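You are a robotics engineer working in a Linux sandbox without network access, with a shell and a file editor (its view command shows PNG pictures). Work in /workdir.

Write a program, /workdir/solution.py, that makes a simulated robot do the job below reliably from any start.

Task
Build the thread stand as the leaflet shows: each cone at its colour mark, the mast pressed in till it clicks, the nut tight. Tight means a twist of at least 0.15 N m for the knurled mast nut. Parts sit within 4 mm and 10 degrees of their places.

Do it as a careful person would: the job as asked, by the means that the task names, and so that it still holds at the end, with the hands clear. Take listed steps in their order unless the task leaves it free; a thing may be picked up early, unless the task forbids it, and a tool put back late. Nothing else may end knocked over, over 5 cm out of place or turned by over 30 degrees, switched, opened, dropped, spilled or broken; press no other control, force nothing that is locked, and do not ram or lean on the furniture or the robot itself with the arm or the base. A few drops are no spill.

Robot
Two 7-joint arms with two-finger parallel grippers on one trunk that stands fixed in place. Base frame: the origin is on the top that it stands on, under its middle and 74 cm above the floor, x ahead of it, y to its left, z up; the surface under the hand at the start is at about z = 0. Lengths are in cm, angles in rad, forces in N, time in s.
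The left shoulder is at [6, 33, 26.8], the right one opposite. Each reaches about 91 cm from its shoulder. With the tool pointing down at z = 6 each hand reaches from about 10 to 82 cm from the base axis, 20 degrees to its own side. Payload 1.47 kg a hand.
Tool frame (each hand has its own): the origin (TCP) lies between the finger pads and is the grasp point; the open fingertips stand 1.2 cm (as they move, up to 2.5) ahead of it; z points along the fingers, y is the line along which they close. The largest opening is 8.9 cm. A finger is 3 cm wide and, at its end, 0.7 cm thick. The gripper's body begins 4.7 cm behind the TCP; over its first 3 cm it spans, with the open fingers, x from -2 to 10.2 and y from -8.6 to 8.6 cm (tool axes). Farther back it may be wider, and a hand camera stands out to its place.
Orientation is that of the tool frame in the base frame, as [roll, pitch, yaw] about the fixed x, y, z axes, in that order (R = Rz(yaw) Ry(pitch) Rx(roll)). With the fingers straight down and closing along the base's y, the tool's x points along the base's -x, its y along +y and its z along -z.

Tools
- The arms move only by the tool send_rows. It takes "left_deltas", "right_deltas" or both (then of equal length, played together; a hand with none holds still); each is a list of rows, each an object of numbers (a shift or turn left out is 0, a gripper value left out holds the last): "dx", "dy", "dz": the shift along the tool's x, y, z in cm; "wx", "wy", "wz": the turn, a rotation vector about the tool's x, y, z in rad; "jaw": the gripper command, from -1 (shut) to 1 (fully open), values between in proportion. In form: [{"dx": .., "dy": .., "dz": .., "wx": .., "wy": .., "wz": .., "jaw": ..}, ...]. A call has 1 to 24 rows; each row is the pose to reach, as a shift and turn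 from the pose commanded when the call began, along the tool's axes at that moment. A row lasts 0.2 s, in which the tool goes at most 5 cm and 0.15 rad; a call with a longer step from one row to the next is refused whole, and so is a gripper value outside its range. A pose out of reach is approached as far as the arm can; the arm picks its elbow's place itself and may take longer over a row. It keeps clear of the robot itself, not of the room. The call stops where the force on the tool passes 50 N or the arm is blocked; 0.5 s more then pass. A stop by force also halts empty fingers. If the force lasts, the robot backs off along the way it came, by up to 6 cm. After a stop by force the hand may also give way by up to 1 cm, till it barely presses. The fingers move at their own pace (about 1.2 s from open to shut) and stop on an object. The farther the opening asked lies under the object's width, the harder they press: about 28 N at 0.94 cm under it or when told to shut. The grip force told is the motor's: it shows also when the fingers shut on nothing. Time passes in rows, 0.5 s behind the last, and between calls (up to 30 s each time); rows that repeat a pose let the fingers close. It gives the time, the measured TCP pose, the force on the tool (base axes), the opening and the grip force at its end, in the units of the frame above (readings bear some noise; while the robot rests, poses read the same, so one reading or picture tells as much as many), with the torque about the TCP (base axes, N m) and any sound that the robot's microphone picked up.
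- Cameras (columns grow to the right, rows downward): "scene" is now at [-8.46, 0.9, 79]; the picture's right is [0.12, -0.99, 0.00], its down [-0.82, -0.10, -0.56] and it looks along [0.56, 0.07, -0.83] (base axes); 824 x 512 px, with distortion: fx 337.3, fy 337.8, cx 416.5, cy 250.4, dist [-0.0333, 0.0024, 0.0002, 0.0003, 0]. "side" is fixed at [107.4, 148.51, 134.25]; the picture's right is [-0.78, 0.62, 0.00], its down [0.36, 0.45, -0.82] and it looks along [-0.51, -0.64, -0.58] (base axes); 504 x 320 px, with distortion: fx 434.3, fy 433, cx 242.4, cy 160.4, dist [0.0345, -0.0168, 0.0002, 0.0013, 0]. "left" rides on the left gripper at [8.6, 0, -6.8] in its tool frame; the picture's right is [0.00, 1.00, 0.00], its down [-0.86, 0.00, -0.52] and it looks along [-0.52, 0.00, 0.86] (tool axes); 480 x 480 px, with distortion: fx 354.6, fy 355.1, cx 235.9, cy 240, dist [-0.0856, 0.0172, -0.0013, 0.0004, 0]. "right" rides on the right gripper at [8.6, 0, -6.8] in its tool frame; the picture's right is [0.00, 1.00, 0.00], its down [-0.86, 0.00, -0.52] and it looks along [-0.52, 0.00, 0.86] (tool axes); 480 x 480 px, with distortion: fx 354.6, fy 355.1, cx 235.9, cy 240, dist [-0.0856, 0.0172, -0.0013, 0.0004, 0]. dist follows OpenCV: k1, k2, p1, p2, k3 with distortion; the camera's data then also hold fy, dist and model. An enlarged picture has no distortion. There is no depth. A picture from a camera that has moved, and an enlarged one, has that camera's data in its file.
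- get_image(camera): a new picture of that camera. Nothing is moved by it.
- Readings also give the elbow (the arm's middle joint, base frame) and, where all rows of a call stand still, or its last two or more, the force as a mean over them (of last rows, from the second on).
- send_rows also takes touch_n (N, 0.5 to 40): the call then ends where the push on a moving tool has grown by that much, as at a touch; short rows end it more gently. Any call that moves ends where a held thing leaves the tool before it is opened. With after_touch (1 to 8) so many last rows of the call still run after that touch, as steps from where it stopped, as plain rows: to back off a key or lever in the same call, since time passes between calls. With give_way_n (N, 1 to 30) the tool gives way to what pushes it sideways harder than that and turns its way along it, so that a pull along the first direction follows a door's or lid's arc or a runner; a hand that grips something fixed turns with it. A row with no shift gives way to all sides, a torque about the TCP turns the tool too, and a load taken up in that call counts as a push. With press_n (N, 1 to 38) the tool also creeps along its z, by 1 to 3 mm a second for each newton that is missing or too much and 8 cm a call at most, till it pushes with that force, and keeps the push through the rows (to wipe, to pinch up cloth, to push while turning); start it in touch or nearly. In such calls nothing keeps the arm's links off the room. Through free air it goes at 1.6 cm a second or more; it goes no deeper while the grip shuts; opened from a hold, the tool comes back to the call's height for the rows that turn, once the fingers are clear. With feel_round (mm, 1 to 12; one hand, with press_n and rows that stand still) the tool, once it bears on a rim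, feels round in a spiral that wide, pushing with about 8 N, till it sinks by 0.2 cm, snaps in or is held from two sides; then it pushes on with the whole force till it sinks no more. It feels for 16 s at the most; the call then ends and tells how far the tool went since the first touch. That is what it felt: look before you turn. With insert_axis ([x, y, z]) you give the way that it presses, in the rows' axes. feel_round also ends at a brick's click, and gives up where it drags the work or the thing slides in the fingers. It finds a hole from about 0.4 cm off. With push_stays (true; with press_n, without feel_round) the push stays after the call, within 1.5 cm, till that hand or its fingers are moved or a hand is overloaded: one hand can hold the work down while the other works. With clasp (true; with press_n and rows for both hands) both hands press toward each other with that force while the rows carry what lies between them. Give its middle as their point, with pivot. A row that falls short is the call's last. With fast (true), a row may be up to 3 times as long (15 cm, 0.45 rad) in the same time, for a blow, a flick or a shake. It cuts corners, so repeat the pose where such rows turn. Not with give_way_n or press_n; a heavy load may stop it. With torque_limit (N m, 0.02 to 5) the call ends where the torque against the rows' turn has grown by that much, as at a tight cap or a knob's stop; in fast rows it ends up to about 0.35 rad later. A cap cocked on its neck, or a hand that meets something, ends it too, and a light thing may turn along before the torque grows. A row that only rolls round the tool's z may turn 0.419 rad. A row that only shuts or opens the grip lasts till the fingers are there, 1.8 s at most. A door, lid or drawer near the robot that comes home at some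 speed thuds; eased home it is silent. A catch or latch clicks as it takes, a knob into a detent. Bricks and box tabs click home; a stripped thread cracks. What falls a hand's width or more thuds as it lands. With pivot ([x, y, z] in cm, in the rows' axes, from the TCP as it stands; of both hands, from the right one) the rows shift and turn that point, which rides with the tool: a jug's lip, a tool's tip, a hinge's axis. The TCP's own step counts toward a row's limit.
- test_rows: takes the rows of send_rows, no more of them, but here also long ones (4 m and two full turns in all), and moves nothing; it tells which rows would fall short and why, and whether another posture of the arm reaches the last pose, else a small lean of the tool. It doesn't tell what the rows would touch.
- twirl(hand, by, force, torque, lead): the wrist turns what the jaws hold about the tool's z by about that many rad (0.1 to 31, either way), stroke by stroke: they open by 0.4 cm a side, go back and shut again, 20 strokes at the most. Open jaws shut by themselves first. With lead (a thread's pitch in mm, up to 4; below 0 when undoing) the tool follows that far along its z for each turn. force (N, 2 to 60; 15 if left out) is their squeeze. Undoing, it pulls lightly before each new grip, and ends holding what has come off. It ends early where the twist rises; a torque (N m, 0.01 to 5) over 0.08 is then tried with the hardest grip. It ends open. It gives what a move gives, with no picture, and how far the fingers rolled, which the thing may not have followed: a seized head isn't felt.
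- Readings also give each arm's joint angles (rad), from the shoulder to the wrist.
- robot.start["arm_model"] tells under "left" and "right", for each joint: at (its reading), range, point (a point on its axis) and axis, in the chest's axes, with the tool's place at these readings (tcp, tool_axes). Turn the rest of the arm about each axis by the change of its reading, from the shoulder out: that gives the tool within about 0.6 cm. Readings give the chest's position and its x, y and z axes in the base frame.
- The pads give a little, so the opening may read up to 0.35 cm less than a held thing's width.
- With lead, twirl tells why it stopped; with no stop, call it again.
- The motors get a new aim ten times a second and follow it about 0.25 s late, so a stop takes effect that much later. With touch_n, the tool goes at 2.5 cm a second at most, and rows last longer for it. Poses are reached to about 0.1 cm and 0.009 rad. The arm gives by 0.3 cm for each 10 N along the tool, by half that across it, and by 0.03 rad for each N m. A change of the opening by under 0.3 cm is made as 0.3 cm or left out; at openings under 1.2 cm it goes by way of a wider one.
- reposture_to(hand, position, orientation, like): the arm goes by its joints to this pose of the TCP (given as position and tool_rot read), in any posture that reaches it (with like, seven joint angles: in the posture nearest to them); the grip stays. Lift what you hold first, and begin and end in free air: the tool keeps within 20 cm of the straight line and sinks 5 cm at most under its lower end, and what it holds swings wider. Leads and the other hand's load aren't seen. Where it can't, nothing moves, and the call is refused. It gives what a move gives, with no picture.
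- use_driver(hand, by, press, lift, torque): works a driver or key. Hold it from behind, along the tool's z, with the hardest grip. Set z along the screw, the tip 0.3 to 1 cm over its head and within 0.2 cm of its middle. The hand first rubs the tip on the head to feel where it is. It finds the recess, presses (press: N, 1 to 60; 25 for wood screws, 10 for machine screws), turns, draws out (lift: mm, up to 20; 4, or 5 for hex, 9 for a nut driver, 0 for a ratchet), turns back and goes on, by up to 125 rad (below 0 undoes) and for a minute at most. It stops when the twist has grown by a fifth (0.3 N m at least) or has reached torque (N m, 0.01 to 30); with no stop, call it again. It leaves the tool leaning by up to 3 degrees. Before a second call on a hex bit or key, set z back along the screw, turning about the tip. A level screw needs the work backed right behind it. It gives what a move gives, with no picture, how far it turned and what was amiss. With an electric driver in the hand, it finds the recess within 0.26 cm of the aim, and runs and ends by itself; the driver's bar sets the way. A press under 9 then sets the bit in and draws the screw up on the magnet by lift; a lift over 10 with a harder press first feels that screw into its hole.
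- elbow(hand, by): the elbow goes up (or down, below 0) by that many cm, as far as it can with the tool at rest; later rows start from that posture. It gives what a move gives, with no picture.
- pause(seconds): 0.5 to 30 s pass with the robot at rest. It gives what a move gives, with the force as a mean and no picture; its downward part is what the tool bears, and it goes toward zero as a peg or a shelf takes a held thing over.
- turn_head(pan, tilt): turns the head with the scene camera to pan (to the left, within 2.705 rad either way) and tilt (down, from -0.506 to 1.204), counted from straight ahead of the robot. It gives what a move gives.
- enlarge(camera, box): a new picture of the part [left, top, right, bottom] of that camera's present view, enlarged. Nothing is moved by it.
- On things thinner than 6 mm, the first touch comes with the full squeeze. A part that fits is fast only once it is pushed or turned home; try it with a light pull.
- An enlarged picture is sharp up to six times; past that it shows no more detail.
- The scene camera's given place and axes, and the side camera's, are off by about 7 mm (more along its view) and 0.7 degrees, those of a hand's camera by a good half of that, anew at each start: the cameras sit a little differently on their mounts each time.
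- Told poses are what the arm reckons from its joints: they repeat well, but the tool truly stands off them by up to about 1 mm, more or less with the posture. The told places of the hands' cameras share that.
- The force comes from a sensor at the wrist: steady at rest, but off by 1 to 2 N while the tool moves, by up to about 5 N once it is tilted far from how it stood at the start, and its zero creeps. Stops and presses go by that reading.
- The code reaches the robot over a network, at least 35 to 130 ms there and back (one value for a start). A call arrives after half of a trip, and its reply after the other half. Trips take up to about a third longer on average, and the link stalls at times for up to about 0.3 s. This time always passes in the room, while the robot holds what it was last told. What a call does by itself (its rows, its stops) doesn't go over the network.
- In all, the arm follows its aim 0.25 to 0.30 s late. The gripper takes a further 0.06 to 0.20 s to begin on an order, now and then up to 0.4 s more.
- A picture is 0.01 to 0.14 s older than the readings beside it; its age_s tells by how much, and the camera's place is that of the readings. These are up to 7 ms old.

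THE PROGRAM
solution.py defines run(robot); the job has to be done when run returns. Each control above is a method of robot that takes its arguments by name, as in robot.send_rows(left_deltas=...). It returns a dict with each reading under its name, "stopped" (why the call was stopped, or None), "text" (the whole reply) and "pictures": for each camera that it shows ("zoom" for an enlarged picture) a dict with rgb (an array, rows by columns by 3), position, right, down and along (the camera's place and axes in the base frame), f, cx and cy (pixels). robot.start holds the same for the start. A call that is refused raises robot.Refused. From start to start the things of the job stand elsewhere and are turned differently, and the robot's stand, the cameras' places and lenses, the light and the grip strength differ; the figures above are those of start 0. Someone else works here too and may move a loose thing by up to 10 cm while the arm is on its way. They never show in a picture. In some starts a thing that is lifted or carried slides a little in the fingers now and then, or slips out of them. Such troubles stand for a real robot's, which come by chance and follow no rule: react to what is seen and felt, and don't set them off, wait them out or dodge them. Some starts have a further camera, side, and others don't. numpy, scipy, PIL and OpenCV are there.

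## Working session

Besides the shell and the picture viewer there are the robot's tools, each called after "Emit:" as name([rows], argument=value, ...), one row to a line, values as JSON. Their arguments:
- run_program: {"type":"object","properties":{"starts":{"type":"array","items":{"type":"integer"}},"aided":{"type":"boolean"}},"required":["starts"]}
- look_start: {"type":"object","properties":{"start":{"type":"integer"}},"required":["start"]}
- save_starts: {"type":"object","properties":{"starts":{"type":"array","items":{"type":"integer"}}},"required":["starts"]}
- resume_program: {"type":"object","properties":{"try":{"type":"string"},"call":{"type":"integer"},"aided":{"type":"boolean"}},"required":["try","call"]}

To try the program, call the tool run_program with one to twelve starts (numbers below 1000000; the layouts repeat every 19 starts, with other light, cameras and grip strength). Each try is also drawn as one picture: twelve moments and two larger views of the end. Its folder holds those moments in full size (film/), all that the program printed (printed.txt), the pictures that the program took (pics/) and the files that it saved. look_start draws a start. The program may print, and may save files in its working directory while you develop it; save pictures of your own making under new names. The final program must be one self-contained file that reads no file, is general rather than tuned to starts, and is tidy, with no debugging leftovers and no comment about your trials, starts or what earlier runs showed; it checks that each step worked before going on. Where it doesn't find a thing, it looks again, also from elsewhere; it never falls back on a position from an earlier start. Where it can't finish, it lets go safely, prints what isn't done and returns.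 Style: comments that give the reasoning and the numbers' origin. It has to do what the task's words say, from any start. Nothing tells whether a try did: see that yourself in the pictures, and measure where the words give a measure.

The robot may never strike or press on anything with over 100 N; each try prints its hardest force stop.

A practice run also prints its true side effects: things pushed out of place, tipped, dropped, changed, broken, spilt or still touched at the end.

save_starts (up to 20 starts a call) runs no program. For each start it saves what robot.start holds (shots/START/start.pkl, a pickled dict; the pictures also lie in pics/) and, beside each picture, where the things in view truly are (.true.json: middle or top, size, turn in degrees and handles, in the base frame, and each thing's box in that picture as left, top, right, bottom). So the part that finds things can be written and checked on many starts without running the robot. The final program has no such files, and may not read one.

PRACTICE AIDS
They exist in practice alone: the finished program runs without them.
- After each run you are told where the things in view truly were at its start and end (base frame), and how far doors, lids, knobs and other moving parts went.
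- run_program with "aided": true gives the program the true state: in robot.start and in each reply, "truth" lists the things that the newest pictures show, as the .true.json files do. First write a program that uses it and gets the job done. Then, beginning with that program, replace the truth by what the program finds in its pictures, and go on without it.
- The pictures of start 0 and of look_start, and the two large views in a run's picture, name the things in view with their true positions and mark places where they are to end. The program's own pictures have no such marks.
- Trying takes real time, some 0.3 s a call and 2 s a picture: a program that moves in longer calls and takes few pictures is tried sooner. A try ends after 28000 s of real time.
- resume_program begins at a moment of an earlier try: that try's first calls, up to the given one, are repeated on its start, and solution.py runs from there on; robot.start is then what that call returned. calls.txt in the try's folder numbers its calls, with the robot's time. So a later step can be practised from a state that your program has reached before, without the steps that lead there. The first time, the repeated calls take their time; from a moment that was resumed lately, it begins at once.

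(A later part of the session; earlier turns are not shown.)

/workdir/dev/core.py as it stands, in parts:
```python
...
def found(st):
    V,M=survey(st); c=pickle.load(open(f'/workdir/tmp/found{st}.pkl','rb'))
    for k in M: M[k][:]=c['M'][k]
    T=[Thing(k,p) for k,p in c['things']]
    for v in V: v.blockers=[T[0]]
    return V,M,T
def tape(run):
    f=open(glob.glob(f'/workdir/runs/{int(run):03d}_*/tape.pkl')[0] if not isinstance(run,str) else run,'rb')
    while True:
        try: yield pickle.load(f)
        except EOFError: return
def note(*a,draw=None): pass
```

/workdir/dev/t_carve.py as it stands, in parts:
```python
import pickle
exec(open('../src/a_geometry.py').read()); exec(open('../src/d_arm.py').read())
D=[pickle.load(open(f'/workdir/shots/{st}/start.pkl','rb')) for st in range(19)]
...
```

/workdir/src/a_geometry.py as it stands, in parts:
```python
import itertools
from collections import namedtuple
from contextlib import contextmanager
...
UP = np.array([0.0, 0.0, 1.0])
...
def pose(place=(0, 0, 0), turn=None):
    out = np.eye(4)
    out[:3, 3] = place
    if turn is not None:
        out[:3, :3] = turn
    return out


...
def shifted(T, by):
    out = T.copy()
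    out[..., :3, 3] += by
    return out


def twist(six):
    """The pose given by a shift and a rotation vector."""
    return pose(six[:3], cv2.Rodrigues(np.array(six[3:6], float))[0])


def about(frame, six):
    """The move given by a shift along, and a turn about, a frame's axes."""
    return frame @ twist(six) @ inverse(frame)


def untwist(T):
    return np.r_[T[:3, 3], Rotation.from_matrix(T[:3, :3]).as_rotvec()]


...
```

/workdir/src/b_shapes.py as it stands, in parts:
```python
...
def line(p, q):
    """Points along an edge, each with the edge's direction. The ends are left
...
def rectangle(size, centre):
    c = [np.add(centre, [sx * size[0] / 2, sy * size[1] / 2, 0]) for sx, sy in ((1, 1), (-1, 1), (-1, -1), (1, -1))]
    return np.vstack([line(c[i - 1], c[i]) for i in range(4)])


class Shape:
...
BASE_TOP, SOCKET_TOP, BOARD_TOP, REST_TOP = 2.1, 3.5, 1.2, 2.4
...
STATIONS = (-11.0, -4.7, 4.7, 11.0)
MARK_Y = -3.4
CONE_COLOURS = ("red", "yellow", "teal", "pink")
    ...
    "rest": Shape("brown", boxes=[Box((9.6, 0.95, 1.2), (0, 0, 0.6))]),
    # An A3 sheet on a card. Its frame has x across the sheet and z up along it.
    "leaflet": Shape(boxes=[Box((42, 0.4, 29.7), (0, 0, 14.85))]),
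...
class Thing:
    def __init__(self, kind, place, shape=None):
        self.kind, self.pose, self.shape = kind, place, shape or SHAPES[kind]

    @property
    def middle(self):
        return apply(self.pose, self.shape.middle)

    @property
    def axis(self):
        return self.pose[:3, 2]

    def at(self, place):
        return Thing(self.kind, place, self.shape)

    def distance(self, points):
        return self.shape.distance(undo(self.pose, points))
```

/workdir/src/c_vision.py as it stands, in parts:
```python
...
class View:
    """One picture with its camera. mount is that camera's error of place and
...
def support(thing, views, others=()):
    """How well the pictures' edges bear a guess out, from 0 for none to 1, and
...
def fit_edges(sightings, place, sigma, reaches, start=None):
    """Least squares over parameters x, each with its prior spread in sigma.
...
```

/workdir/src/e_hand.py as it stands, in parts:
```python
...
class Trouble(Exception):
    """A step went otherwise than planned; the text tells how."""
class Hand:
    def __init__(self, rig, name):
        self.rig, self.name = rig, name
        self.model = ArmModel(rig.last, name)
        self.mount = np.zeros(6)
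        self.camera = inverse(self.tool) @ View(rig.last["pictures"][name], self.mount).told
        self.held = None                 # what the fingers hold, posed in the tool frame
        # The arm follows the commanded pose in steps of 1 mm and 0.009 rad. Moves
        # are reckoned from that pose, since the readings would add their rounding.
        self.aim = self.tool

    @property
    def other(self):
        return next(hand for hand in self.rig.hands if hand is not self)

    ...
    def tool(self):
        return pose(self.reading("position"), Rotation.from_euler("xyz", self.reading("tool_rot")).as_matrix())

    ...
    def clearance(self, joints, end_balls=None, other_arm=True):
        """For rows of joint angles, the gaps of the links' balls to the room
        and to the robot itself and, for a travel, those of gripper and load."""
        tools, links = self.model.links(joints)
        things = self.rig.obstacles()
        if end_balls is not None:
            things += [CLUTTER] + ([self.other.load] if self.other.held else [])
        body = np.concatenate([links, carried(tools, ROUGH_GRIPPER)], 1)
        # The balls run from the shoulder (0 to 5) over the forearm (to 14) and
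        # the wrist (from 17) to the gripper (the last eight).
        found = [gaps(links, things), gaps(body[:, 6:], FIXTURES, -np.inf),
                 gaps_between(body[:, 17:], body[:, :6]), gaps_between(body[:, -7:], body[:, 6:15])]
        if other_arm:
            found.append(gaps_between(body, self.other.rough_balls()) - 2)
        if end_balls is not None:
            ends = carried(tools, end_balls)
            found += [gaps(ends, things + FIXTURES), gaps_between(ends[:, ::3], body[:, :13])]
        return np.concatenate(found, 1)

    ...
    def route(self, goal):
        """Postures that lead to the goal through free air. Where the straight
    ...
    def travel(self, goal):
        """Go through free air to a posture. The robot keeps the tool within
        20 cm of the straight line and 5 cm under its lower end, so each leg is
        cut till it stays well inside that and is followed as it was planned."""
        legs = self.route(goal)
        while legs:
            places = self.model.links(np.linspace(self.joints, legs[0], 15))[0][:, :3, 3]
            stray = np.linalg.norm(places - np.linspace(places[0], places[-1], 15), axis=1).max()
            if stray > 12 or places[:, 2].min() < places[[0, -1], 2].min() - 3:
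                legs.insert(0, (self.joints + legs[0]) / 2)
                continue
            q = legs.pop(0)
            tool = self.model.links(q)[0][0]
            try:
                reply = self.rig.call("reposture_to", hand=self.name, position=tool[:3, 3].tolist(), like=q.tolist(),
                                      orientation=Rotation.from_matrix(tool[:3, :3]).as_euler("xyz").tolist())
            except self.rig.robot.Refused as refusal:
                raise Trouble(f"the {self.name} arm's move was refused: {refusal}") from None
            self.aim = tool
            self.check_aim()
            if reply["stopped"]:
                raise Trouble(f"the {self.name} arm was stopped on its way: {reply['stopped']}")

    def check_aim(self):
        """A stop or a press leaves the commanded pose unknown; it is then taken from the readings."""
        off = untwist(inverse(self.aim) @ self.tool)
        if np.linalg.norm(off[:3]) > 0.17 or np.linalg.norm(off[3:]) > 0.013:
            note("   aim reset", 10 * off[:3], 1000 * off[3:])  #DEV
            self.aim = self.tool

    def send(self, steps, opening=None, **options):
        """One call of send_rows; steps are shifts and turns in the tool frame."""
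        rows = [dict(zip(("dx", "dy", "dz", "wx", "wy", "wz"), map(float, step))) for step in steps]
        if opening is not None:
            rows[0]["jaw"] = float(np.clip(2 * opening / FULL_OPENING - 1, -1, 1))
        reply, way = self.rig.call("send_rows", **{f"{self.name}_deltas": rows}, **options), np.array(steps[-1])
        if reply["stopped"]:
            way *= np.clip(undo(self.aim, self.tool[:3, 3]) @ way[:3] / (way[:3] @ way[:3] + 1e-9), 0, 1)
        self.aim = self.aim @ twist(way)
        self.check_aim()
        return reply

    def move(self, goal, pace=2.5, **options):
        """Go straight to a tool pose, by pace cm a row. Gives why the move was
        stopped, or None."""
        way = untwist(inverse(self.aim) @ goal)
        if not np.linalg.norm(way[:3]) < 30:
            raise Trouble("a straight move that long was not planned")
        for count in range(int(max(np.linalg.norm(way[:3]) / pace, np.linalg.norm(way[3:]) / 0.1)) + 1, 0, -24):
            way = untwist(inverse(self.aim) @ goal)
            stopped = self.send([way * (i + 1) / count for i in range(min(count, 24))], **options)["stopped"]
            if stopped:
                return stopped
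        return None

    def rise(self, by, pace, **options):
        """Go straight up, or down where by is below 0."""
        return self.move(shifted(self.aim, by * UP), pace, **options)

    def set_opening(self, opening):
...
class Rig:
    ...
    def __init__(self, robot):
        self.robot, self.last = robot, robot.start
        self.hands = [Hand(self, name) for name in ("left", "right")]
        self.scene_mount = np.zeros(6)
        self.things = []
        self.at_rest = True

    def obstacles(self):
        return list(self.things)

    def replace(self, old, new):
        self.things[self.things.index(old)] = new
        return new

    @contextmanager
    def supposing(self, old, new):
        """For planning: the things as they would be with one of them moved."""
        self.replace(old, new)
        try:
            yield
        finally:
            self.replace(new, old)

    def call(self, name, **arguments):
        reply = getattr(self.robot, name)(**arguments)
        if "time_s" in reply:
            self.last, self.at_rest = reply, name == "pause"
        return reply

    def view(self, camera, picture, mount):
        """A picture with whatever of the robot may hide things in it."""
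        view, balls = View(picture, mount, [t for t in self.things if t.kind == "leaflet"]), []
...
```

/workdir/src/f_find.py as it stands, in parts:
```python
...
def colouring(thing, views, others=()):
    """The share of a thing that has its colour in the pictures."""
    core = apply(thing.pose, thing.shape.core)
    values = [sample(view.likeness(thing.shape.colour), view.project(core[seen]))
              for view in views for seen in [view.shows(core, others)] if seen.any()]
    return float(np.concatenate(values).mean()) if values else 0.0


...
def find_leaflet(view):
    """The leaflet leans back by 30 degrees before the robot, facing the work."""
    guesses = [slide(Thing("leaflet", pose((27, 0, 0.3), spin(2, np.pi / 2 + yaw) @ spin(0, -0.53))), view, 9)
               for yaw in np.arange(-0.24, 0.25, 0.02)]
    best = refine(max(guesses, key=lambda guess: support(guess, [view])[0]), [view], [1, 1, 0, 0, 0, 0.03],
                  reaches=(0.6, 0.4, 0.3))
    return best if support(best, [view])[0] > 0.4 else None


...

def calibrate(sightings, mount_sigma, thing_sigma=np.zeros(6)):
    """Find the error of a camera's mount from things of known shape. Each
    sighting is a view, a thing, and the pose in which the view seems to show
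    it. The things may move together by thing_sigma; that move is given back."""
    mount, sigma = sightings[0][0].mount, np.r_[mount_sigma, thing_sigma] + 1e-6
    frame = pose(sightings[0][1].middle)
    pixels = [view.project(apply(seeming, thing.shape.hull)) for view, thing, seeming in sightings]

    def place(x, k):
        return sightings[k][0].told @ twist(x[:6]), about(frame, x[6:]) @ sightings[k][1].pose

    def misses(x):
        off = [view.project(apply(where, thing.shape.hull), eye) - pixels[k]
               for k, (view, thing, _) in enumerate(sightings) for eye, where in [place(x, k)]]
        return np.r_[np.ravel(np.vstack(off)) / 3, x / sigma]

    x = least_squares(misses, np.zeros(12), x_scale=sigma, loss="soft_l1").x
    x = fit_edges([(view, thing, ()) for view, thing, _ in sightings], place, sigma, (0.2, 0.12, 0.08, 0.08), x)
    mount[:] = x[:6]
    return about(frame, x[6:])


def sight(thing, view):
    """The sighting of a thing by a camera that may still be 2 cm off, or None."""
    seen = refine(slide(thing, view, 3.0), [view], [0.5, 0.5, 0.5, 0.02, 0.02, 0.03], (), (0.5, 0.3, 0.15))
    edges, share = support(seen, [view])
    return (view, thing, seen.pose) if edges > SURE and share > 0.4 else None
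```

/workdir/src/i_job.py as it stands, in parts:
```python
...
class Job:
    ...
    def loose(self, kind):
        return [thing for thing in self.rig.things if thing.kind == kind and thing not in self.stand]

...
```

```bash
cd /workdir && ls runs/014_start0 | head -20; cat runs/014_*/log.txt | cut -c1-220 | head -70; echo; cat runs/016_*/log.txt | cut -c1-330 | grep -v "^left_\|^right_" | head -50
```

```text
calls.txt
film
film.png
log.txt
n001_0.jpg
n001_1.jpg
pics
printed.txt
solution.py
tape.pkl
   #562 893.3s l send_ 1 [0. 0. 0.]  p [47.01 11.87 14.37] F [-2.7 -0.8  0.3] w 2.85 0.0 
   #563 895.0s l send_ 5 [ 1.73  0.01 -1.01]  p [47.02 11.81 16.38] F [-2.8 -0.9  0.3] w 2.85 0.0 
   #564 896.6s l send_ 5 [ 6.05  0.05 -3.52]  p [46.94 11.8  23.36] F [-3.  -0.9  0.3] w 2.85 0.1 
   aim reset [-1.52  0.57 -0.91] [-2.16  3.92 -2.08]
   #567 902.5s r send_ 1 [0. 0. 0.]  p [ 25.97 -59.96  35.96] F [-0.2 -0.4  0. ] w 2.16 0.0 
   aim reset [ 1.15  1.31 -0.35] [ 0.28 -0.27  0.56]
   #570 913.0s r send_ 24 [-0.11 -0.12  9.26] {'touch_n': 4} p [47.2  13.44 15.91] F [-0.3 -0.5  0. ] w 2.16 0.1 
   aim reset [-1.13 -1.78 -0.03] [ 0.26 -0.25  0.52]
   #571 914.0s r send_ 2 [0.1  0.17 0.78] {'touch_n': 4} p [47.29 13.21 15.19] F [-0.2 -0.2  0.2] w 2.16 0.1 
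   #572 915.4s r send_ 1 [0. 0. 0.]  p [47.27 13.19 15.1 ] F [-0.2  0.   0. ] w 0.99 27.9 
   #574 917.4s r send_ 1 [-0.    0.    0.12]  p [47.28 13.19 15.1 ] F [-0.4 -0.5  2. ] w 0.99 28.1 
   #575 918.2s r send_ 1 [-0.    0.    0.12]  p [47.29 13.21 15.1 ] F [-0.6 -0.7  3.6] w 0.99 28.0 
   #576 919.1s r send_ 1 [-0.    0.01  0.12]  p [47.3  13.24 15.1 ] F [-1.  -1.   5.1] w 0.99 28.0 
   #577 919.9s r send_ 1 [-0.01  0.01  0.12]  p [47.31 13.26 15.11] F [-1.4 -0.8  7.3] w 0.99 27.4 
   #578 920.7s r send_ 1 [-0.01  0.01  0.12]  p [47.3  13.27 15.1 ] F [-1.2 -1.   8.7] w 0.99 27.8 
   #579 921.6s r send_ 1 [-0.01  0.01  0.12]  p [47.3  13.28 15.1 ] F [-1.4 -1.3  9.9] w 0.99 28.1 
   #580 922.4s r send_ 1 [-0.01  0.02  0.12]  p [47.3 13.3 15.1] F [-1.6 -1.6 11.2] w 0.99 28.1 
   #581 923.2s r send_ 1 [-0.01  0.02  0.12]  p [47.3  13.32 15.1 ] F [-1.8 -2.  12.6] w 0.99 27.8 
   #582 924.1s r send_ 1 [-0.02  0.02  0.12]  p [47.31 13.3  15.1 ] F [-2.3 -1.7 13.9] w 0.99 28.5 
   #583 924.9s r send_ 1 [-0.02  0.02  0.12]  p [47.28 13.29 15.09] F [-2.  -1.7 14.8] w 0.99 28.2 
   #584 925.7s r send_ 1 [-0.02  0.02  0.12]  p [47.28 13.29 15.09] F [-2.3 -2.3 17.3] w 0.99 28.0 
   #585 926.5s r send_ 1 [-0.02  0.03  0.12]  p [47.29 13.31 15.09] F [-2.7 -2.7 18.8] w 0.99 27.6 
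   #586 927.4s r send_ 1 [-0.02  0.03  0.12]  p [47.3  13.33 15.09] F [-2.9 -3.1 20.2] w 0.99 27.9 
   #587 928.2s r send_ 1 [-0.03  0.04  0.12]  p [47.27 13.3  15.08] F [-2.5 -2.3 21. ] w 0.99 27.3 
   #588 929.0s r send_ 1 [-0.02  0.03  0.12]  p [47.28 13.29 15.08] F [-2.3 -2.3 22.3] w 0.99 27.1 
   #589 929.9s r send_ 1 [-0.02  0.03  0.12]  p [47.3  13.29 15.07] F [-2.8 -2.9 24.7] w 0.99 27.9 
   #590 930.7s r send_ 1 [-0.03  0.04  0.12]  p [47.24 13.24 14.97] F [-3.3 -4.3 25.4] w 0.99 27.8  heard: snap
   #591 931.5s r send_ 1 [-0.03  0.05  0.12]  p [47.23 13.23 14.96] F [-2.1 -3.3 26.2] w 0.99 28.4 
   #592 932.4s r send_ 1 [-0.02  0.04  0.12]  p [47.23 13.22 14.96] F [-2.3 -2.2 27.1] w 0.99 27.7 
   #593 933.2s r send_ 1 [-0.02  0.03  0.12]  p [47.23 13.22 14.95] F [-2.8 -2.7 28.5] w 0.99 28.2 
   #594 934.0s r send_ 1 [-0.03  0.03  0.12]  p [47.26 13.23 14.89] F [-2.  -2.7 29.3] w 0.99 28.0 
   #595 934.9s r send_ 1 [-0.02  0.03  0.12]  p [47.26 13.23 14.85] F [-2.3 -3.1 30.1] w 0.99 27.7 
   #596 935.7s r send_ 1 [-0.02  0.04 -0.3 ]  p [47.24 13.21 14.85] F [-0.6  0.1 25.8] w 0.99 28.3 
   #597 936.5s r send_ 1 [-0.01 -0.   -0.3 ]  p [47.24 13.21 14.85] F [ 0.7  0.6 21.6] w 0.99 27.9 
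   #598 937.4s r send_ 1 [ 0.01 -0.01 -0.3 ]  p [47.24 13.21 14.85] F [ 2.5  2.8 17.2] w 0.99 28.4 
   #599 938.2s r send_ 1 [ 0.03 -0.04 -0.3 ]  p [47.23 13.2  14.85] F [ 4.5  4.9 12.7] w 0.99 27.9 
   #600 939.0s r send_ 1 [ 0.05 -0.07 -0.3 ]  p [47.24 13.2  14.85] F [4.3 5.6 8.9] w 0.99 28.2 
   #601 939.8s r send_ 1 [ 0.04 -0.08 -0.26]  p [47.24 13.2  14.85] F [3.3 4.4 5.7] w 0.99 27.8 
   #602 940.7s r send_ 1 [ 0.03 -0.06 -0.16]  p [47.24 13.21 14.85] F [2.9 3.  5.1] w 0.99 28.3 
   #603 941.5s r send_ 1 [ 0.03 -0.04 -0.15]  p [47.24 13.21 14.85] F [4.2 4.3 2.1] w 0.99 28.1 
   #604 943.1s r send_ 1 [0. 0. 0.]  p [47.24 13.22 14.85] F [-0.1 -0.1  0.6] w 2.19 0.1 
   aim reset [-0.31  0.43  2.85] [10.46 14.73  0.48]
   #605 946.0s r send_ 11 [  0.15  -0.11 -10.  ]  p [47.15 13.06 24.51] F [-0.3 -0.5 -0.3] w 2.25 0.1 
   aim reset [-0.69  1.76  3.37] [-14.19 -13.     0.05]
after [-0.01  0.66  0.86] [-0.  0.  1.] (0.7284671638037352, 0.9090909090909091) [n1]
== checkpoint 17 call 608 t 947.2 cpu 1

  truth [{'name': 'thread guide bar', 'centre': [47.3, 13.2, 17.8], 'size': [24.4, 2.2, 1.0], 'yaw': -9.0, 'tilt': 0, 'foot_top_z': [17.3, 18.3]}, {'name': 'thread stand mast', 'centre': [47.3, 13.2, 10.2], 'size': [1.8, 1.0, 18.7], 'yaw': 171.0, 'tilt': 0, 'foot_top_z': [0.8, 19.6]}, {'name': 'knurled mast nut', 'centre': [47.3
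   #664 1027.6s l send_ 5 [0. 0. 0.] {'press_n': 4} p [47.36 13.25 21.69] F [-4.7 -0.6  3.6] w 2.52 25.0 
   aim reset [0.69 0.68 2.31] [ 1.97 -3.9  -1.19]
  truth [{'name': 'knurled mast nut', 'centre': [47.3, 13.2, 19.9], 'size': [2.6, 2.6, 2.0], 'yaw': -109.0, 'tilt': 0, 'foot_top_z': [18.9, 20.9]}] [0.07 0.04 0.  ]
   #666 1029.3s l send_ 5 [0. 0. 0.] {'press_n': 4} p [47.36 13.26 21.67] F [-4.5 -1.2  3.5] w 2.52 25.0 
  truth [{'name': 'knurled mast nut', 'centre': [47.3, 13.2, 19.9], 'size': [2.6, 2.6, 2.0], 'yaw': -168.0, 'tilt': 0, 'foot_top_z': [18.9, 20.9]}] [0.02 0.06 0.  ]
   #668 1031.1s l send_ 5 [0. 0. 0.] {'press_n': 4} p [47.36 13.26 21.64] F [-5.1 -2.   3.5] w 2.52 24.4 
  truth [{'name': 'knurled mast nut', 'centre': [47.3, 13.2, 19.9], 'size': [2.6, 2.6, 2.0], 'yaw': 135.0, 'tilt': 0, 'foot_top_z': [18.9, 20.9]}] [0.06 0.03 0.  ]
   #670 1032.0s l send_ 1 [0. 0. 0.]  p [47.36 13.26 21.64] F [-4.9 -1.8  3.7] w 2.52 25.0 
   #671 1034.2s l send_ 11 [ 0.01  0.   -0.6 ] {'touch_n': 5} p [47.36 13.26 21.64] F [-3.3 -1.5  0.2] w 2.52 24.5 stopped in row 8 (left hand): TOUCH
  truth [{'name': 'knurled mast nut', 'centre': [47.3, 13.2, 19.9], 'size': [2.6, 2.6, 2.0], 'yaw': 135.0, 'tilt': 0, 'foot_top_z': [18.9, 20.9]}] [0.01 0.07 0.  ]
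   #673 1036.3s l send_ 6 [0. 0. 0.] {'press_n': 2} p [47.36 13.26 21.64] F [-3.9 -2.3  1.8] w 2.52 24.7 
  truth [{'name': 'knurled mast nut', 'centre': [47.3, 13.2, 19.9], 'size': [2.6, 2.6, 2.0], 'yaw': 135.0, 'tilt': 0, 'foot_top_z': [18.9, 20.9]}] [-0.01  0.09  0.  ]
   #675 1086.7s l twirl 1 [] {'by': 12.0, 'force': 15, 'torque': 0.2, 'lead': 1.0} p [47.33 13.22 21.52] F [ 0.3 -0.3 -0.5] w 3.81 0.1  fingers rolled: 12.008 strokes: 5
  truth [{'name': 'knurled mast nut', 'centre': [47.3, 13.2, 19.7], 'size': [2.6, 2.6, 2.0], 'yaw': 164.0, 'tilt': 0, 'foot_top_z': [18.7, 20.7]}] [ 0.02  0.04 -0.02]
time_s: 1086.7
chest position: [-0.02, 0.01, 26.81]
chest axes: [[1.0, 0.0, 0.0], [0.0, 1.0, 0.0], [0.0, 0.0, 1.0]]
head pan, tilt: [0.119, 0.972]
fingers rolled: 12.008
strokes: 5
   #677 1136.7s l twirl 1 [] {'by': 12.0, 'force': 15, 'torque': 0.2, 'lead': 1.0} p [47.36 13.21 21.33] F [ 0.1 -0.3 -0.3] w 3.81 0.0  fingers rolled: 12.008 strokes: 5
  truth [{'name': 'knurled mast nut', 'centre': [47.3, 13.2, 19.5], 'size': [2.6, 2.6, 2.0], 'yaw': -164.0, 'tilt': 0, 'foot_top_z': [18.5, 20.5]}] [ 0.01  0.02 -0.01]
   #679 1193.6s l twirl 1 [] {'by': 12.0, 'force': 15, 'torque': 0.2, 'lead': 1.0} p [47.37 13.2  21.14] F [-0.1 -0.2 -0.2] w 3.81 0.1 the twist at the wrist rose to the torque asked for fingers rolled: 10.873 strokes: 6
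  truth [{'name': 'knurled mast nut', 'centre': [47.3, 13.2, 19.3], 'size': [2.6, 2.6, 2.0], 'yaw': -74.0, 'tilt': 0, 'foot_top_z': [18.3, 20.3]}] [ 0.01 -0.01 -0.01]
   #681 1205.6s l twirl 1 [] {'by': 12.0, 'force': 15, 'torque': 0.2, 'lead': 1.0} p [47.4  13.2  21.12] F [ 0.  -0.5 -0.2] w 3.81 0.1 the twist at the wrist rose to the torque asked for fingers rolled: 0.0 strokes: 2
  truth [{'name': 'knurled mast nut', 'centre': [47.3, 13.2, 19.3], 'size': [2.6, 2.6, 2.0], 'yaw': -74.0, 'tilt': 0, 'foot_top_z': [18.3, 20.3]}] [ 0.04  0.   -0.02]
   #683 1218.0s l twirl 1 [] {'by': 12.0, 'force': 15, 'torque': 0.2, 'lead': 1.0} p [47.42 13.19 21.11] F [-0.2 -0.4 -0.2] w 3.81 0.1 the twist at the wrist rose to the torque asked for fingers rolled: 0.0 strokes: 2
  truth [{'name': 'knurled mast nut', 'centre': [47.3, 13.2, 19.3], 'size': [2.6, 2.6, 2.0], 'yaw': -75.0, 'tilt': 0, 'foot_top_z': [18.3, 20.3]}] [ 0.02 -0.02 -0.02]
```

```bash
cd /workdir && sed -n '/^def run/,$p' runs/014_start0/solution.py | tail -45; sed -n '/^def run/,$p' runs/015_start0/solution.py | tail -50; grep -n "snap" runs/014_start0/calls.txt | head; python3 - <<'E'
exec(open('/workdir/dev/core.py').read())
for e in tape(14):
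    if isinstance(e[2],dict) and 'snap' in e[2].get('text',''): print({k:v for k,v in e[2].items() if k not in('pictures','text')}); print(e[2]['text'])
E
```

```text
def run(robot):
    job=begin(robot); rig=job.rig
    if len(job.stand)==3:
        for t,s in zip(job.stand[1:],STEPS): t.pose=job.stand[0].pose@pose(s.place)
    for n in range(len(job.stand)-1,16): fit_step(job,n)


def run(robot):
    job=begin(robot); rig=job.rig; base=job.stand[0]; hand=rig.hands[0]
    mast=job.let_go(hand,shifted(hand.aim,9*UP)); job.stand.append(mast)
    mast.pose=base.pose@pose((0,ROW_Y,0.82))
    opts=[(best_stop(h,mast,Grasp(0,pose((0,0,14.45),spin(2,a)@DOWN),w)),h,w) for h in rig.hands for a,w in ((0,1.0),(np.pi/2,1.8))]
    stop,hand,w=min([o for o in opts if o[0]],key=lambda o:o[0].cost)
    hand.other.park(); hand.set_opening(w+1.2)
    hand.travel(hand.posture([stop.tool,shifted(stop.tool,10*UP)])[1][-1])
    hand.move(stop.tool,0.4,touch_n=4)
    hand.set_opening(0); rig.call('pause',seconds=0.6); f0=hand.reading('wrist_force')
    for i in range(22):
        f=hand.reading('wrist_force')-f0
        if f[2]>40 or 'click' in rig.last['text']: break
        hand.move(shifted(hand.aim,[0.012*f[0],0.012*f[1],-0.1])) if 0 else rig.call('send_rows',**{hand.name+'_deltas':[dict(zip(('dx','dy','dz'),(np.array([0.012*f[0],0.012*f[1],-0.12])@hand.aim[:3,:3]).tolist()))]})
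    for i in range(12):
        f=hand.reading('wrist_force')-f0
        if f[2]<3: break
        rig.call('send_rows',**{hand.name+'_deltas':[dict(zip(('dx','dy','dz'),(np.array([0.012*f[0],0.012*f[1],min(0.03*f[2],0.3)])@hand.aim[:3,:3]).tolist()))]})
    hand.set_opening(w+1.2); hand.aim=hand.tool; hand.rise(10,1.0)
    v=[hand.look(corners(apply(mast.pose,(0,0,15)),5)),rig.look('scene',rig.scene_mount,corners(mast.middle,10))]; oth=[t for t in job.stand if t is not mast]
    mast.pose=shifted(mast.pose,best_shift([(v[0],mast,oth)],0.7,np.array([UP,hand.tool[:3,1]]))[0])
    seen=refine(mast,v[:1],[.1,.1,.3,.01,.01,0.01],oth); note('after',undo(base.pose,seen.pose[:3,3]),seen.axis,support(seen,v[:1],oth),draw=(v,[seen],oth))
    checkpoint(job,'17')
def run(robot):
    job=begin(robot); rig=job.rig
    if len(job.stand)==3:
        for t,s in zip(job.stand[1:],STEPS): t.pose=job.stand[0].pose@pose(s.place)
    for n in range(len(job.stand)-1,16): fit_step(job,n)


def run(robot):
    job=begin(robot); rig=job.rig; base=job.stand[0]; mast=job.stand[17]
    for h in rig.hands: h.aim=h.tool
    mast.pose=base.pose@pose(STEPS[16].place)
    top=lambda: apply(mast.pose,(0,0,18.85))
    at=lambda p: job.tool_for(hand,pose(p,mast.pose[:3,:3]))
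    foot=lambda: note('   foot',undo(mast.pose,hand.load.pose[:3,3]),hand.reading('wrist_force'),hand.reading('torque'))
    def centre():
        hand.move(at(top()+0.35*UP),0.3)
        e=(top()-hand.load.pose[:3,3])*[1,1,0]; note('   miss mm',10*e)
        if abs(e).max()>0.06: hand.move(shifted(hand.aim,e.round(1))); note('   miss mm',10*(top()-hand.load.pose[:3,3])[:2])
    step=STEPS[17]; hand,stop=job.fetch(step)
    hand.move(shifted(at(top()+1.5*UP),2.5*hand.tool[:3,1]))
    gauge(hand,job.stand,mast,top())
    hand.move(at(top()+1.2*UP),1.0)
    gauge(hand,job.stand,mast,top())
    centre()
    hand.rise(-3.2,0.08,touch_n=3); foot()
    for f in (4,8): hand.send([np.zeros(6)]*6,press_n=f); foot()
    hand.rise(0.5,0.2); foot()
    guide=job.let_go(hand,shifted(stop.hover,2*UP)); job.stand.append(guide); guide.pose=mast.pose@pose((0,0,16.5))
    v=[hand.look(corners(top(),3)),rig.look('scene',rig.scene_mount,corners(top(),5))]; note('after',draw=(v,[guide,mast],[]))
    checkpoint(job,'18')
    step=STEPS[18]; hand,stop=job.fetch(step)
    gauge(hand,job.stand,mast,top())
    hand.move(at(top()+1.2*UP),1.0)
    gauge(hand,job.stand,mast,top())
    centre(); checkpoint(job,'nut_over')
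    hand.rise(-1.5,0.06,touch_n=2); foot()
    note(rig.last['text'])
    hand.send([np.zeros(6)]*6,press_n=4); foot()
    v=[hand.look(corners(top(),3)),rig.look('scene',rig.scene_mount,corners(top(),5))]; note('nut',draw=(v,[guide,mast,hand.load],[]))
    checkpoint(job,'nut_on')
{'stopped': None, 'time_s': 930.7, 'left_position': [26.1, 59.97, 36.0], 'left_tool_rot': [3.138, -0.002, 2.358], 'left_wrist_force': [-0.1, -0.2, -0.3], 'left_torque': [0.01, -0.03, -0.01], 'left_gripper_width': 2.85, 'left_grip_force': 0.1, 'left_joint angles': [0.194, -0.744, -0.726, 2.084, -0.471, 1.649, 1.932], 'left_elbow': [-10.0, 39.68, 51.0], 'right_position': [47.24, 13.24, 14.97], 'right_tool_rot': [-3.133, -0.009, -0.157], 'right_wrist_force': [-3.3, -4.3, 25.4], 'right_torque': [-0.22, 0.14, 0.01], 'right_gripper_width': 0.99, 'right_grip_force': 27.8, 'right_joint angles': [0.817, 0.569, 0.035, 1.489, -0.024, 1.073, 1.014], 'right_elbow': [19.71, -18.21, 48.72], "right joints allow a turn about the tool's z of": [2.269, -4.538], 'chest position': [-0.03, 0.01, 26.81], 'chest axes': [[1.0, 0.0, 0.0004], [0.0, 1.0, 0.0001], [-0.0004, -0.0001, 1.0]], 'head pan, tilt': [0.119, 0.972], 'heard': 'snap', 'truth': [{'name': 'thread stand base', 'centre': [47.2, 12.7, 1.8], 'size': [29.0, 9.0, 3.5], 'yaw': -9.0, 'tilt': 0, 'foot_top_z': [0.0, 3.5]}, {'name': 'spool pin', 'centre': [36.4, 14.9, 5.3], 'size': [1.0, 1.0, 9.0], 'yaw': 155.0, 'tilt': 0, 'foot_top_z': [0.8, 9.8]}, {'name': 'white cone saucer', 'centre': [42.6, 13.9, 2.7], 'size': [5.2, 5.2, 1.2], 'yaw': 144.0, 'tilt': 0, 'foot_top_z': [2.1, 3.3]}, {'name': 'black cone holder', 'centre': [36.4, 14.9, 4.1], 'size': [2.4, 2.4, 3.4], 'yaw': 100.0, 'tilt': 0, 'foot_top_z': [2.4, 5.8]}, {'name': 'red thread cone', 'centre': [36.4, 14.9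, 6.5], 'size': [4.3, 4.3, 8.2], 'yaw': 52.0, 'tilt': 0, 'foot_top_z': [2.4, 10.6]}, {'name': 'spool pin', 'centre': [42.6, 13.9, 5.3], 'size': [1.0, 1.0, 9.0], 'yaw': 141.0, 'tilt': 0, 'foot_top_z': [0.8, 9.8]}, {'name': 'white cone saucer', 'centre': [36.4, 14.9, 2.7], 'size': [5.2, 5.2, 1.2], 'yaw': 63.0, 'tilt': 0, 'foot_top_z': [2.1, 3.3]}, {'name': 'black cone holder', 'centre': [42.6, 14.0, 4.1], 'size': [2.4, 2.4, 3.4], 'yaw': 77.0, 'tilt': 0, 'foot_top_z': [2.4, 5.8]}, {'name': 'yellow thread cone', 'centre': [42.6, 13.9, 6.5], 'size': [4.3, 4.3, 8.2], 'yaw': 129.0, 'tilt': 0, 'foot_top_z': [2.4, 10.6]}, {'name': 'spool pin', 'centre': [51.9, 12.5, 5.3], 'size': [1.0, 1.0, 9.0], 'yaw': 144.0, 'tilt': 0, 'foot_top_z': [0.8, 9.8]}, {'name': 'white cone saucer', 'centre': [58.1, 11.5, 2.7], 'size': [5.2, 5.2, 1.2], 'yaw': 119.0, 'tilt': 0, 'foot_top_z': [2.1, 3.3]}, {'name': 'black cone holder', 'centre': [51.9, 12.5, 4.1], 'size': [2.4, 2.4, 3.4], 'yaw': 119.0, 'tilt': 0, 'foot_top_z': [2.4, 5.8]}, {'name': 'teal thread cone', 'centre': [51.9, 12.4, 6.5], 'size': [4.3, 4.3, 8.2], 'yaw': -159.0, 'tilt': 0, 'foot_top_z': [2.4, 10.6]}, {'name': 'spool pin', 'centre': [58.1, 11.5, 5.3], 'size': [1.0, 1.0, 9.0], 'yaw': 111.0, 'tilt': 0, 'foot_top_z': [0.8, 9.8]}, {'name': 'white cone saucer', 'centre': [51.9, 12.4, 2.7], 'size': [5.2, 5.2, 1.2], 'yaw': 70.0, 'tilt': 0, 'foot_top_z': [2.1, 3.3]}, {'name': 'black cone holder', 'centre': [58.2, 11.4, 4.1], 'size': [2.4, 2.4, 3.4], 'yaw': 57.0, 'tilt': 0, 'foot_top_z': [2.4, 5.8]}]}
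time_s: 930.7
left_position: [26.1, 59.97, 36.0]
left_tool_rot: [3.138, -0.002, 2.358]
left_wrist_force: [-0.1, -0.2, -0.3]
left_torque: [0.01, -0.03, -0.01]
left_gripper_width: 2.85
left_grip_force: 0.1
left_joint angles: [0.194, -0.744, -0.726, 2.084, -0.471, 1.649, 1.932]
left_elbow: [-10.0, 39.68, 51.0]
right_position: [47.24, 13.24, 14.97]
right_tool_rot: [-3.133, -0.009, -0.157]
right_wrist_force: [-3.3, -4.3, 25.4]
right_torque: [-0.22, 0.14, 0.01]
right_gripper_width: 0.99
right_grip_force: 27.8
right_joint angles: [0.817, 0.569, 0.035, 1.489, -0.024, 1.073, 1.014]
right_elbow: [19.71, -18.21, 48.72]
right joints allow a turn about the tool's z of: [2.269, -4.538]
chest position: [-0.03, 0.01, 26.81]
chest axes: [[1.0, 0.0, 0.0004], [0.0, 1.0, 0.0001], [-0.0004, -0.0001, 1.0]]
head pan, tilt: [0.119, 0.972]
heard: snap
```

```bash
cd /workdir && cp -r src tmp/src_ctx4 && python3 - <<'E'
def sub(p,*pairs):
    s=open(p).read()
    for a,b in pairs:
        assert s.count(a)==1,(p,a,s.count(a))
        s=s.replace(a,b)
    open(p,'w').write(s)

sub('src/a_geometry.py',('from collections import namedtuple','from collections import Counter, namedtuple'))
sub('src/b_shapes.py',('''    # An A3 sheet on a card.''','''    # The outline that the wide open fingers show their own camera, in the tool frame.
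    "fingers": Shape(marks=[line(np.multiply(p, (1, side, 1)), np.multiply(q, (1, side, 1))) for side in (1, -1)
                            for p, q in (((-1.1, 4.44, 1.06), (1.1, 4.44, 1.06)),
                                         ((-1.42, 4.44, 0.6), (-1.42, 4.44, -1.4)),
                                         ((1.6, 5.15, 0.7), (1.6, 5.15, -0.5)),
                                         ((1.49, 4.6, 1.09), (1.49, 5.2, 1.09)))]),
    # An A3 sheet on a card.'''))

sub('src/e_hand.py',
('''        self.held = None                 # what the fingers hold, posed in the tool frame
''','''        self.held = None                 # what the fingers hold, posed in the tool frame
        self.held_width = 0.0
'''),
('''        self.aim = self.tool

    @property
    def other''','''        self.aim = self.tool
        self.free_height = 0.0           # the tool's height before it went down among things

    @property
    def other'''),
('''        legs = self.route(goal)
        while legs:
            places''','''        legs = self.route(goal)
        for _ in range(60):
            if not legs:
                self.free_height = self.aim[2, 3]
                return
            places'''),
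('''            try:
                reply = self.rig.call("reposture_to", hand=self.name, position=tool[:3, 3].tolist(), like=q.tolist(),
                                      orientation=Rotation.from_matrix(tool[:3, :3]).as_euler("xyz").tolist())
            except self.rig.robot.Refused as refusal:
                raise Trouble(f"the {self.name} arm's move was refused: {refusal}") from None
            self.aim = tool
            self.check_aim()
            if reply["stopped"]:
                raise Trouble(f"the {self.name} arm was stopped on its way: {reply['stopped']}")

    def check_aim(self):
        """A stop or a press leaves the commanded pose unknown; it is then taken from the readings."""
        off = untwist(inverse(self.aim) @ self.tool)
        if np.linalg.norm(off[:3]) > 0.17 or np.linalg.norm(off[3:]) > 0.013:
            note("   aim reset", 10 * off[:3], 1000 * off[3:])  #DEV
            self.aim = self.tool
''','''            reply = self.rig.call("reposture_to", hand=self.name, position=tool[:3, 3].tolist(), like=q.tolist(),
                                  orientation=Rotation.from_matrix(tool[:3, :3]).as_euler("xyz").tolist())
            self.arrived(tool)
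            if reply["stopped"]:
                self.free_height = self.aim[2, 3] + 3
                raise Trouble(f"the {self.name} arm was stopped on its way: {reply['stopped']}")
        raise Trouble(f"the {self.name} arm doesn't follow its way")

    def arrived(self, aim):
        """Take note of a move. A stop or a press leaves the commanded pose
        unknown; it is then taken from the readings. Fingers that have lost
        their load go on to 1 cm under its width."""
        off = untwist(inverse(aim) @ self.tool)
        self.aim = aim if np.linalg.norm(off[:3]) < 0.17 and np.linalg.norm(off[3:]) < 0.013 else self.tool
        if self.aim is not aim: note("   aim reset", 10 * off[:3], 1000 * off[3:])  #DEV
        if self.held is not None and self.opening < self.held_width - 0.55:
            lost, self.held = self.load, None
            self.rig.traces.append(lost.middle)
            raise Trouble(f"the {lost.name} slipped out of the {self.name} hand")
'''),
('''        self.aim = self.aim @ twist(way)
        self.check_aim()
        return reply

    def move(self, goal, pace=2.5, **options):
        """Go straight to a tool pose, by pace cm a row. Gives why the move was
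        stopped, or None."""
''','''        self.arrived(self.aim @ twist(way))
        return reply

    def move(self, goal, pace=2.5, **touch):
        """Go straight to a tool pose, by pace cm a row. With touch_n the move
        may end at a touch, and tells whether it did."""
'''),
('''            stopped = self.send([way * (i + 1) / count for i in range(min(count, 24))], **options)["stopped"]
            if stopped:
                return stopped
        return None

    def rise(self, by, pace, **options):
        """Go straight up, or down where by is below 0."""
        return self.move(shifted(self.aim, by * UP), pace, **options)
''','''            stopped = self.send([way * (i + 1) / count for i in range(min(count, 24))], **touch)["stopped"]
            if stopped and not touch:
                raise Trouble(f"the {self.name} hand was stopped: {stopped}")
            if stopped:
                return True
        return False

    def approach(self, goal, pace=0.5):
        """Go among things, where nothing should be met. The force reading errs
        by up to 2 N in a move, so 5 N is a sure touch."""
        if self.move(goal, pace, touch_n=5):
            raise Trouble(f"the {self.name} hand met something")

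    def rise(self, by, pace, **touch):
        """Go straight up, or down where by is below 0."""
        return self.move(shifted(self.aim, by * UP), pace, **touch)

    def withdraw(self):
        """Back up into free air, slowly while still close to things."""
        for most, pace in ((2, 0.5), (25, 1.5)):
            if self.free_height > self.aim[2, 3] + 0.3:
                self.rise(min(self.free_height - self.aim[2, 3], most), pace)
'''),
('''        self.things = []
        self.at_rest = True
''','''        self.things = []
        self.traces = []         # where things were last known that have gone since
        self.sounds = ""
        self.at_rest = True
'''),
('''    @contextmanager
    def supposing''','''    def forget(self, thing):
        self.things.remove(thing)
        self.traces.append(thing.middle)

    @contextmanager
    def supposing'''),
('''        reply = getattr(self.robot, name)(**arguments)
        if "time_s" in reply:
''','''        try:
            reply = getattr(self.robot, name)(**arguments)
        except self.robot.Refused as refusal:
            raise Trouble(f"{name} was refused: {refusal}") from None
        self.sounds += str(reply.get("heard") or "")
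        if "time_s" in reply:
'''),
('''    def obstacles(self):
        return list(self.things)

''',''),
)
s=open('src/e_hand.py').read().replace('things = self.rig.obstacles()','things = list(self.rig.things)').replace('self.rig.obstacles()','self.rig.things')
open('src/e_hand.py','w').write(s)
sub('src/b_shapes.py',('''    @property
    def middle(self):''','''    @property
    def name(self):
        return self.kind + " cone" * (self.kind in CONE_COLOURS)

    @property
    def middle(self):'''))

sub('src/f_find.py',
('''def calibrate(sightings, mount_sigma, thing_sigma=np.zeros(6)):
    """Find the error of a camera's mount from things of known shape. Each
    sighting is a view, a thing, and the pose in which the view seems to show
    it. The things may move together by thing_sigma; that move is given back."""
''','''def calibrate(sightings, mount_sigma, thing_sigma=np.zeros(6), anchors=()):
    """Find the error of a camera's mount from things of known shape. Each
    sighting is a view, a thing, and the pose in which the view seems to show
    it. The things may move together by thing_sigma; that move is given back.
    anchors are further views, each with a thing whose place is certain."""
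'''),
('''
    def place(x, k):
        return sightings[k][0].told @ twist(x[:6]), about(frame, x[6:]) @ sightings[k][1].pose
''','''    pairs = [sighting[:2] for sighting in sightings] + list(anchors)

    def place(x, k):
        view, thing = pairs[k]
        return view.told @ twist(x[:6]), about(frame, x[6:] * (k < len(sightings))) @ thing.pose
'''),
('''    x = fit_edges([(view, thing, ()) for view, thing, _ in sightings], place, sigma, (0.2, 0.12, 0.08, 0.08), x)
''','''    x = fit_edges([(view, thing, ()) for view, thing in pairs], place, sigma, (0.35, 0.25, 0.15, 0.1, 0.08, 0.08), x)
'''),
('''    return best if support(best, [view])[0] > 0.4 else None
''','''    return best if support(best, [view])[0] > 0.3 else None
'''))
E
python3 - <<'E'
import os
os.chdir('/workdir')
exec(open('/workdir/dev/core.py').read())
# colour marks, and sight() on the scene views
for st in range(19):
    V,M,T=found(st); base=T[1]
    close=[v for v in V if v.tag=='cal']
    tab=np.array([[colouring(Thing('mark',base.pose@pose((x,MARK_Y,BASE_TOP)),Shape(c,marks=[rectangle((2,.6),(0,0,0))])),close) for c in CONE_COLOURS] for x in STATIONS])
    M['scene'][:]=0
    sg=[sight(base,v) for v in V if v.tag=='scene']
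    print(st,tab.argmax(1),np.diag(tab),(tab-np.diag(np.diag(tab))).max().round(2),[s is not None for s in sg],'leaf %.2f'%support(T[0],[View.__new__(View)] if 0 else [])[0])
E
```

```text
0 [0 1 2 3] [0.83 1.   1.   1.  ] 0.11 [True, True, False] leaf 0.00
1 [0 1 2 3] [1. 1. 1. 1.] 0.0 [False, True, False] leaf 0.00
2 [0 1 2 3] [0.97 1.   1.   1.  ] 0.01 [False, True, False] leaf 0.00
3 [0 1 2 3] [1. 1. 1. 1.] 0.0 [False, True, False] leaf 0.00
4 [0 1 2 3] [0.91 1.   1.   1.  ] 0.04 [False, True, True] leaf 0.00
5 [0 1 2 3] [1. 1. 1. 1.] 0.0 [False, True, False] leaf 0.00
6 [0 1 2 3] [0.92 0.99 1.   1.  ] 0.02 [False, True, False] leaf 0.00
7 [0 1 2 3] [0.85 0.99 1.   1.  ] 0.11 [True, True, True] leaf 0.00
8 [0 1 2 3] [0.83 0.99 1.   1.  ] 0.11 [False, True, False] leaf 0.00
9 [0 1 2 3] [1. 1. 1. 1.] 0.0 [False, True, False] leaf 0.00
10 [0 1 2 3] [1. 1. 1. 1.] 0.0 [True, True, False] leaf 0.00
11 [0 1 2 3] [1. 1. 1. 1.] 0.0 [True, True, False] leaf 0.00
12 [0 1 2 3] [0.83 0.95 1.   1.  ] 0.16 [False, True, False] leaf 0.00
13 [0 1 2 3] [0.87 0.97 1.   1.  ] 0.1 [False, True, False] leaf 0.00
14 [0 1 2 3] [0.88 0.96 1.   1.  ] 0.1 [True, True, False] leaf 0.00
15 [0 1 2 3] [1. 1. 1. 1.] 0.0 [False, True, False] leaf 0.00
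16 [0 1 2 3] [1. 1. 1. 1.] 0.0 [False, True, False] leaf 0.00
17 [0 1 2 3] [0.8 1.  1.  1. ] 0.2 [False, True, False] leaf 0.00
18 [0 1 2 3] [1. 1. 1. 1.] 0.0 [False, True, True] leaf 0.00
```

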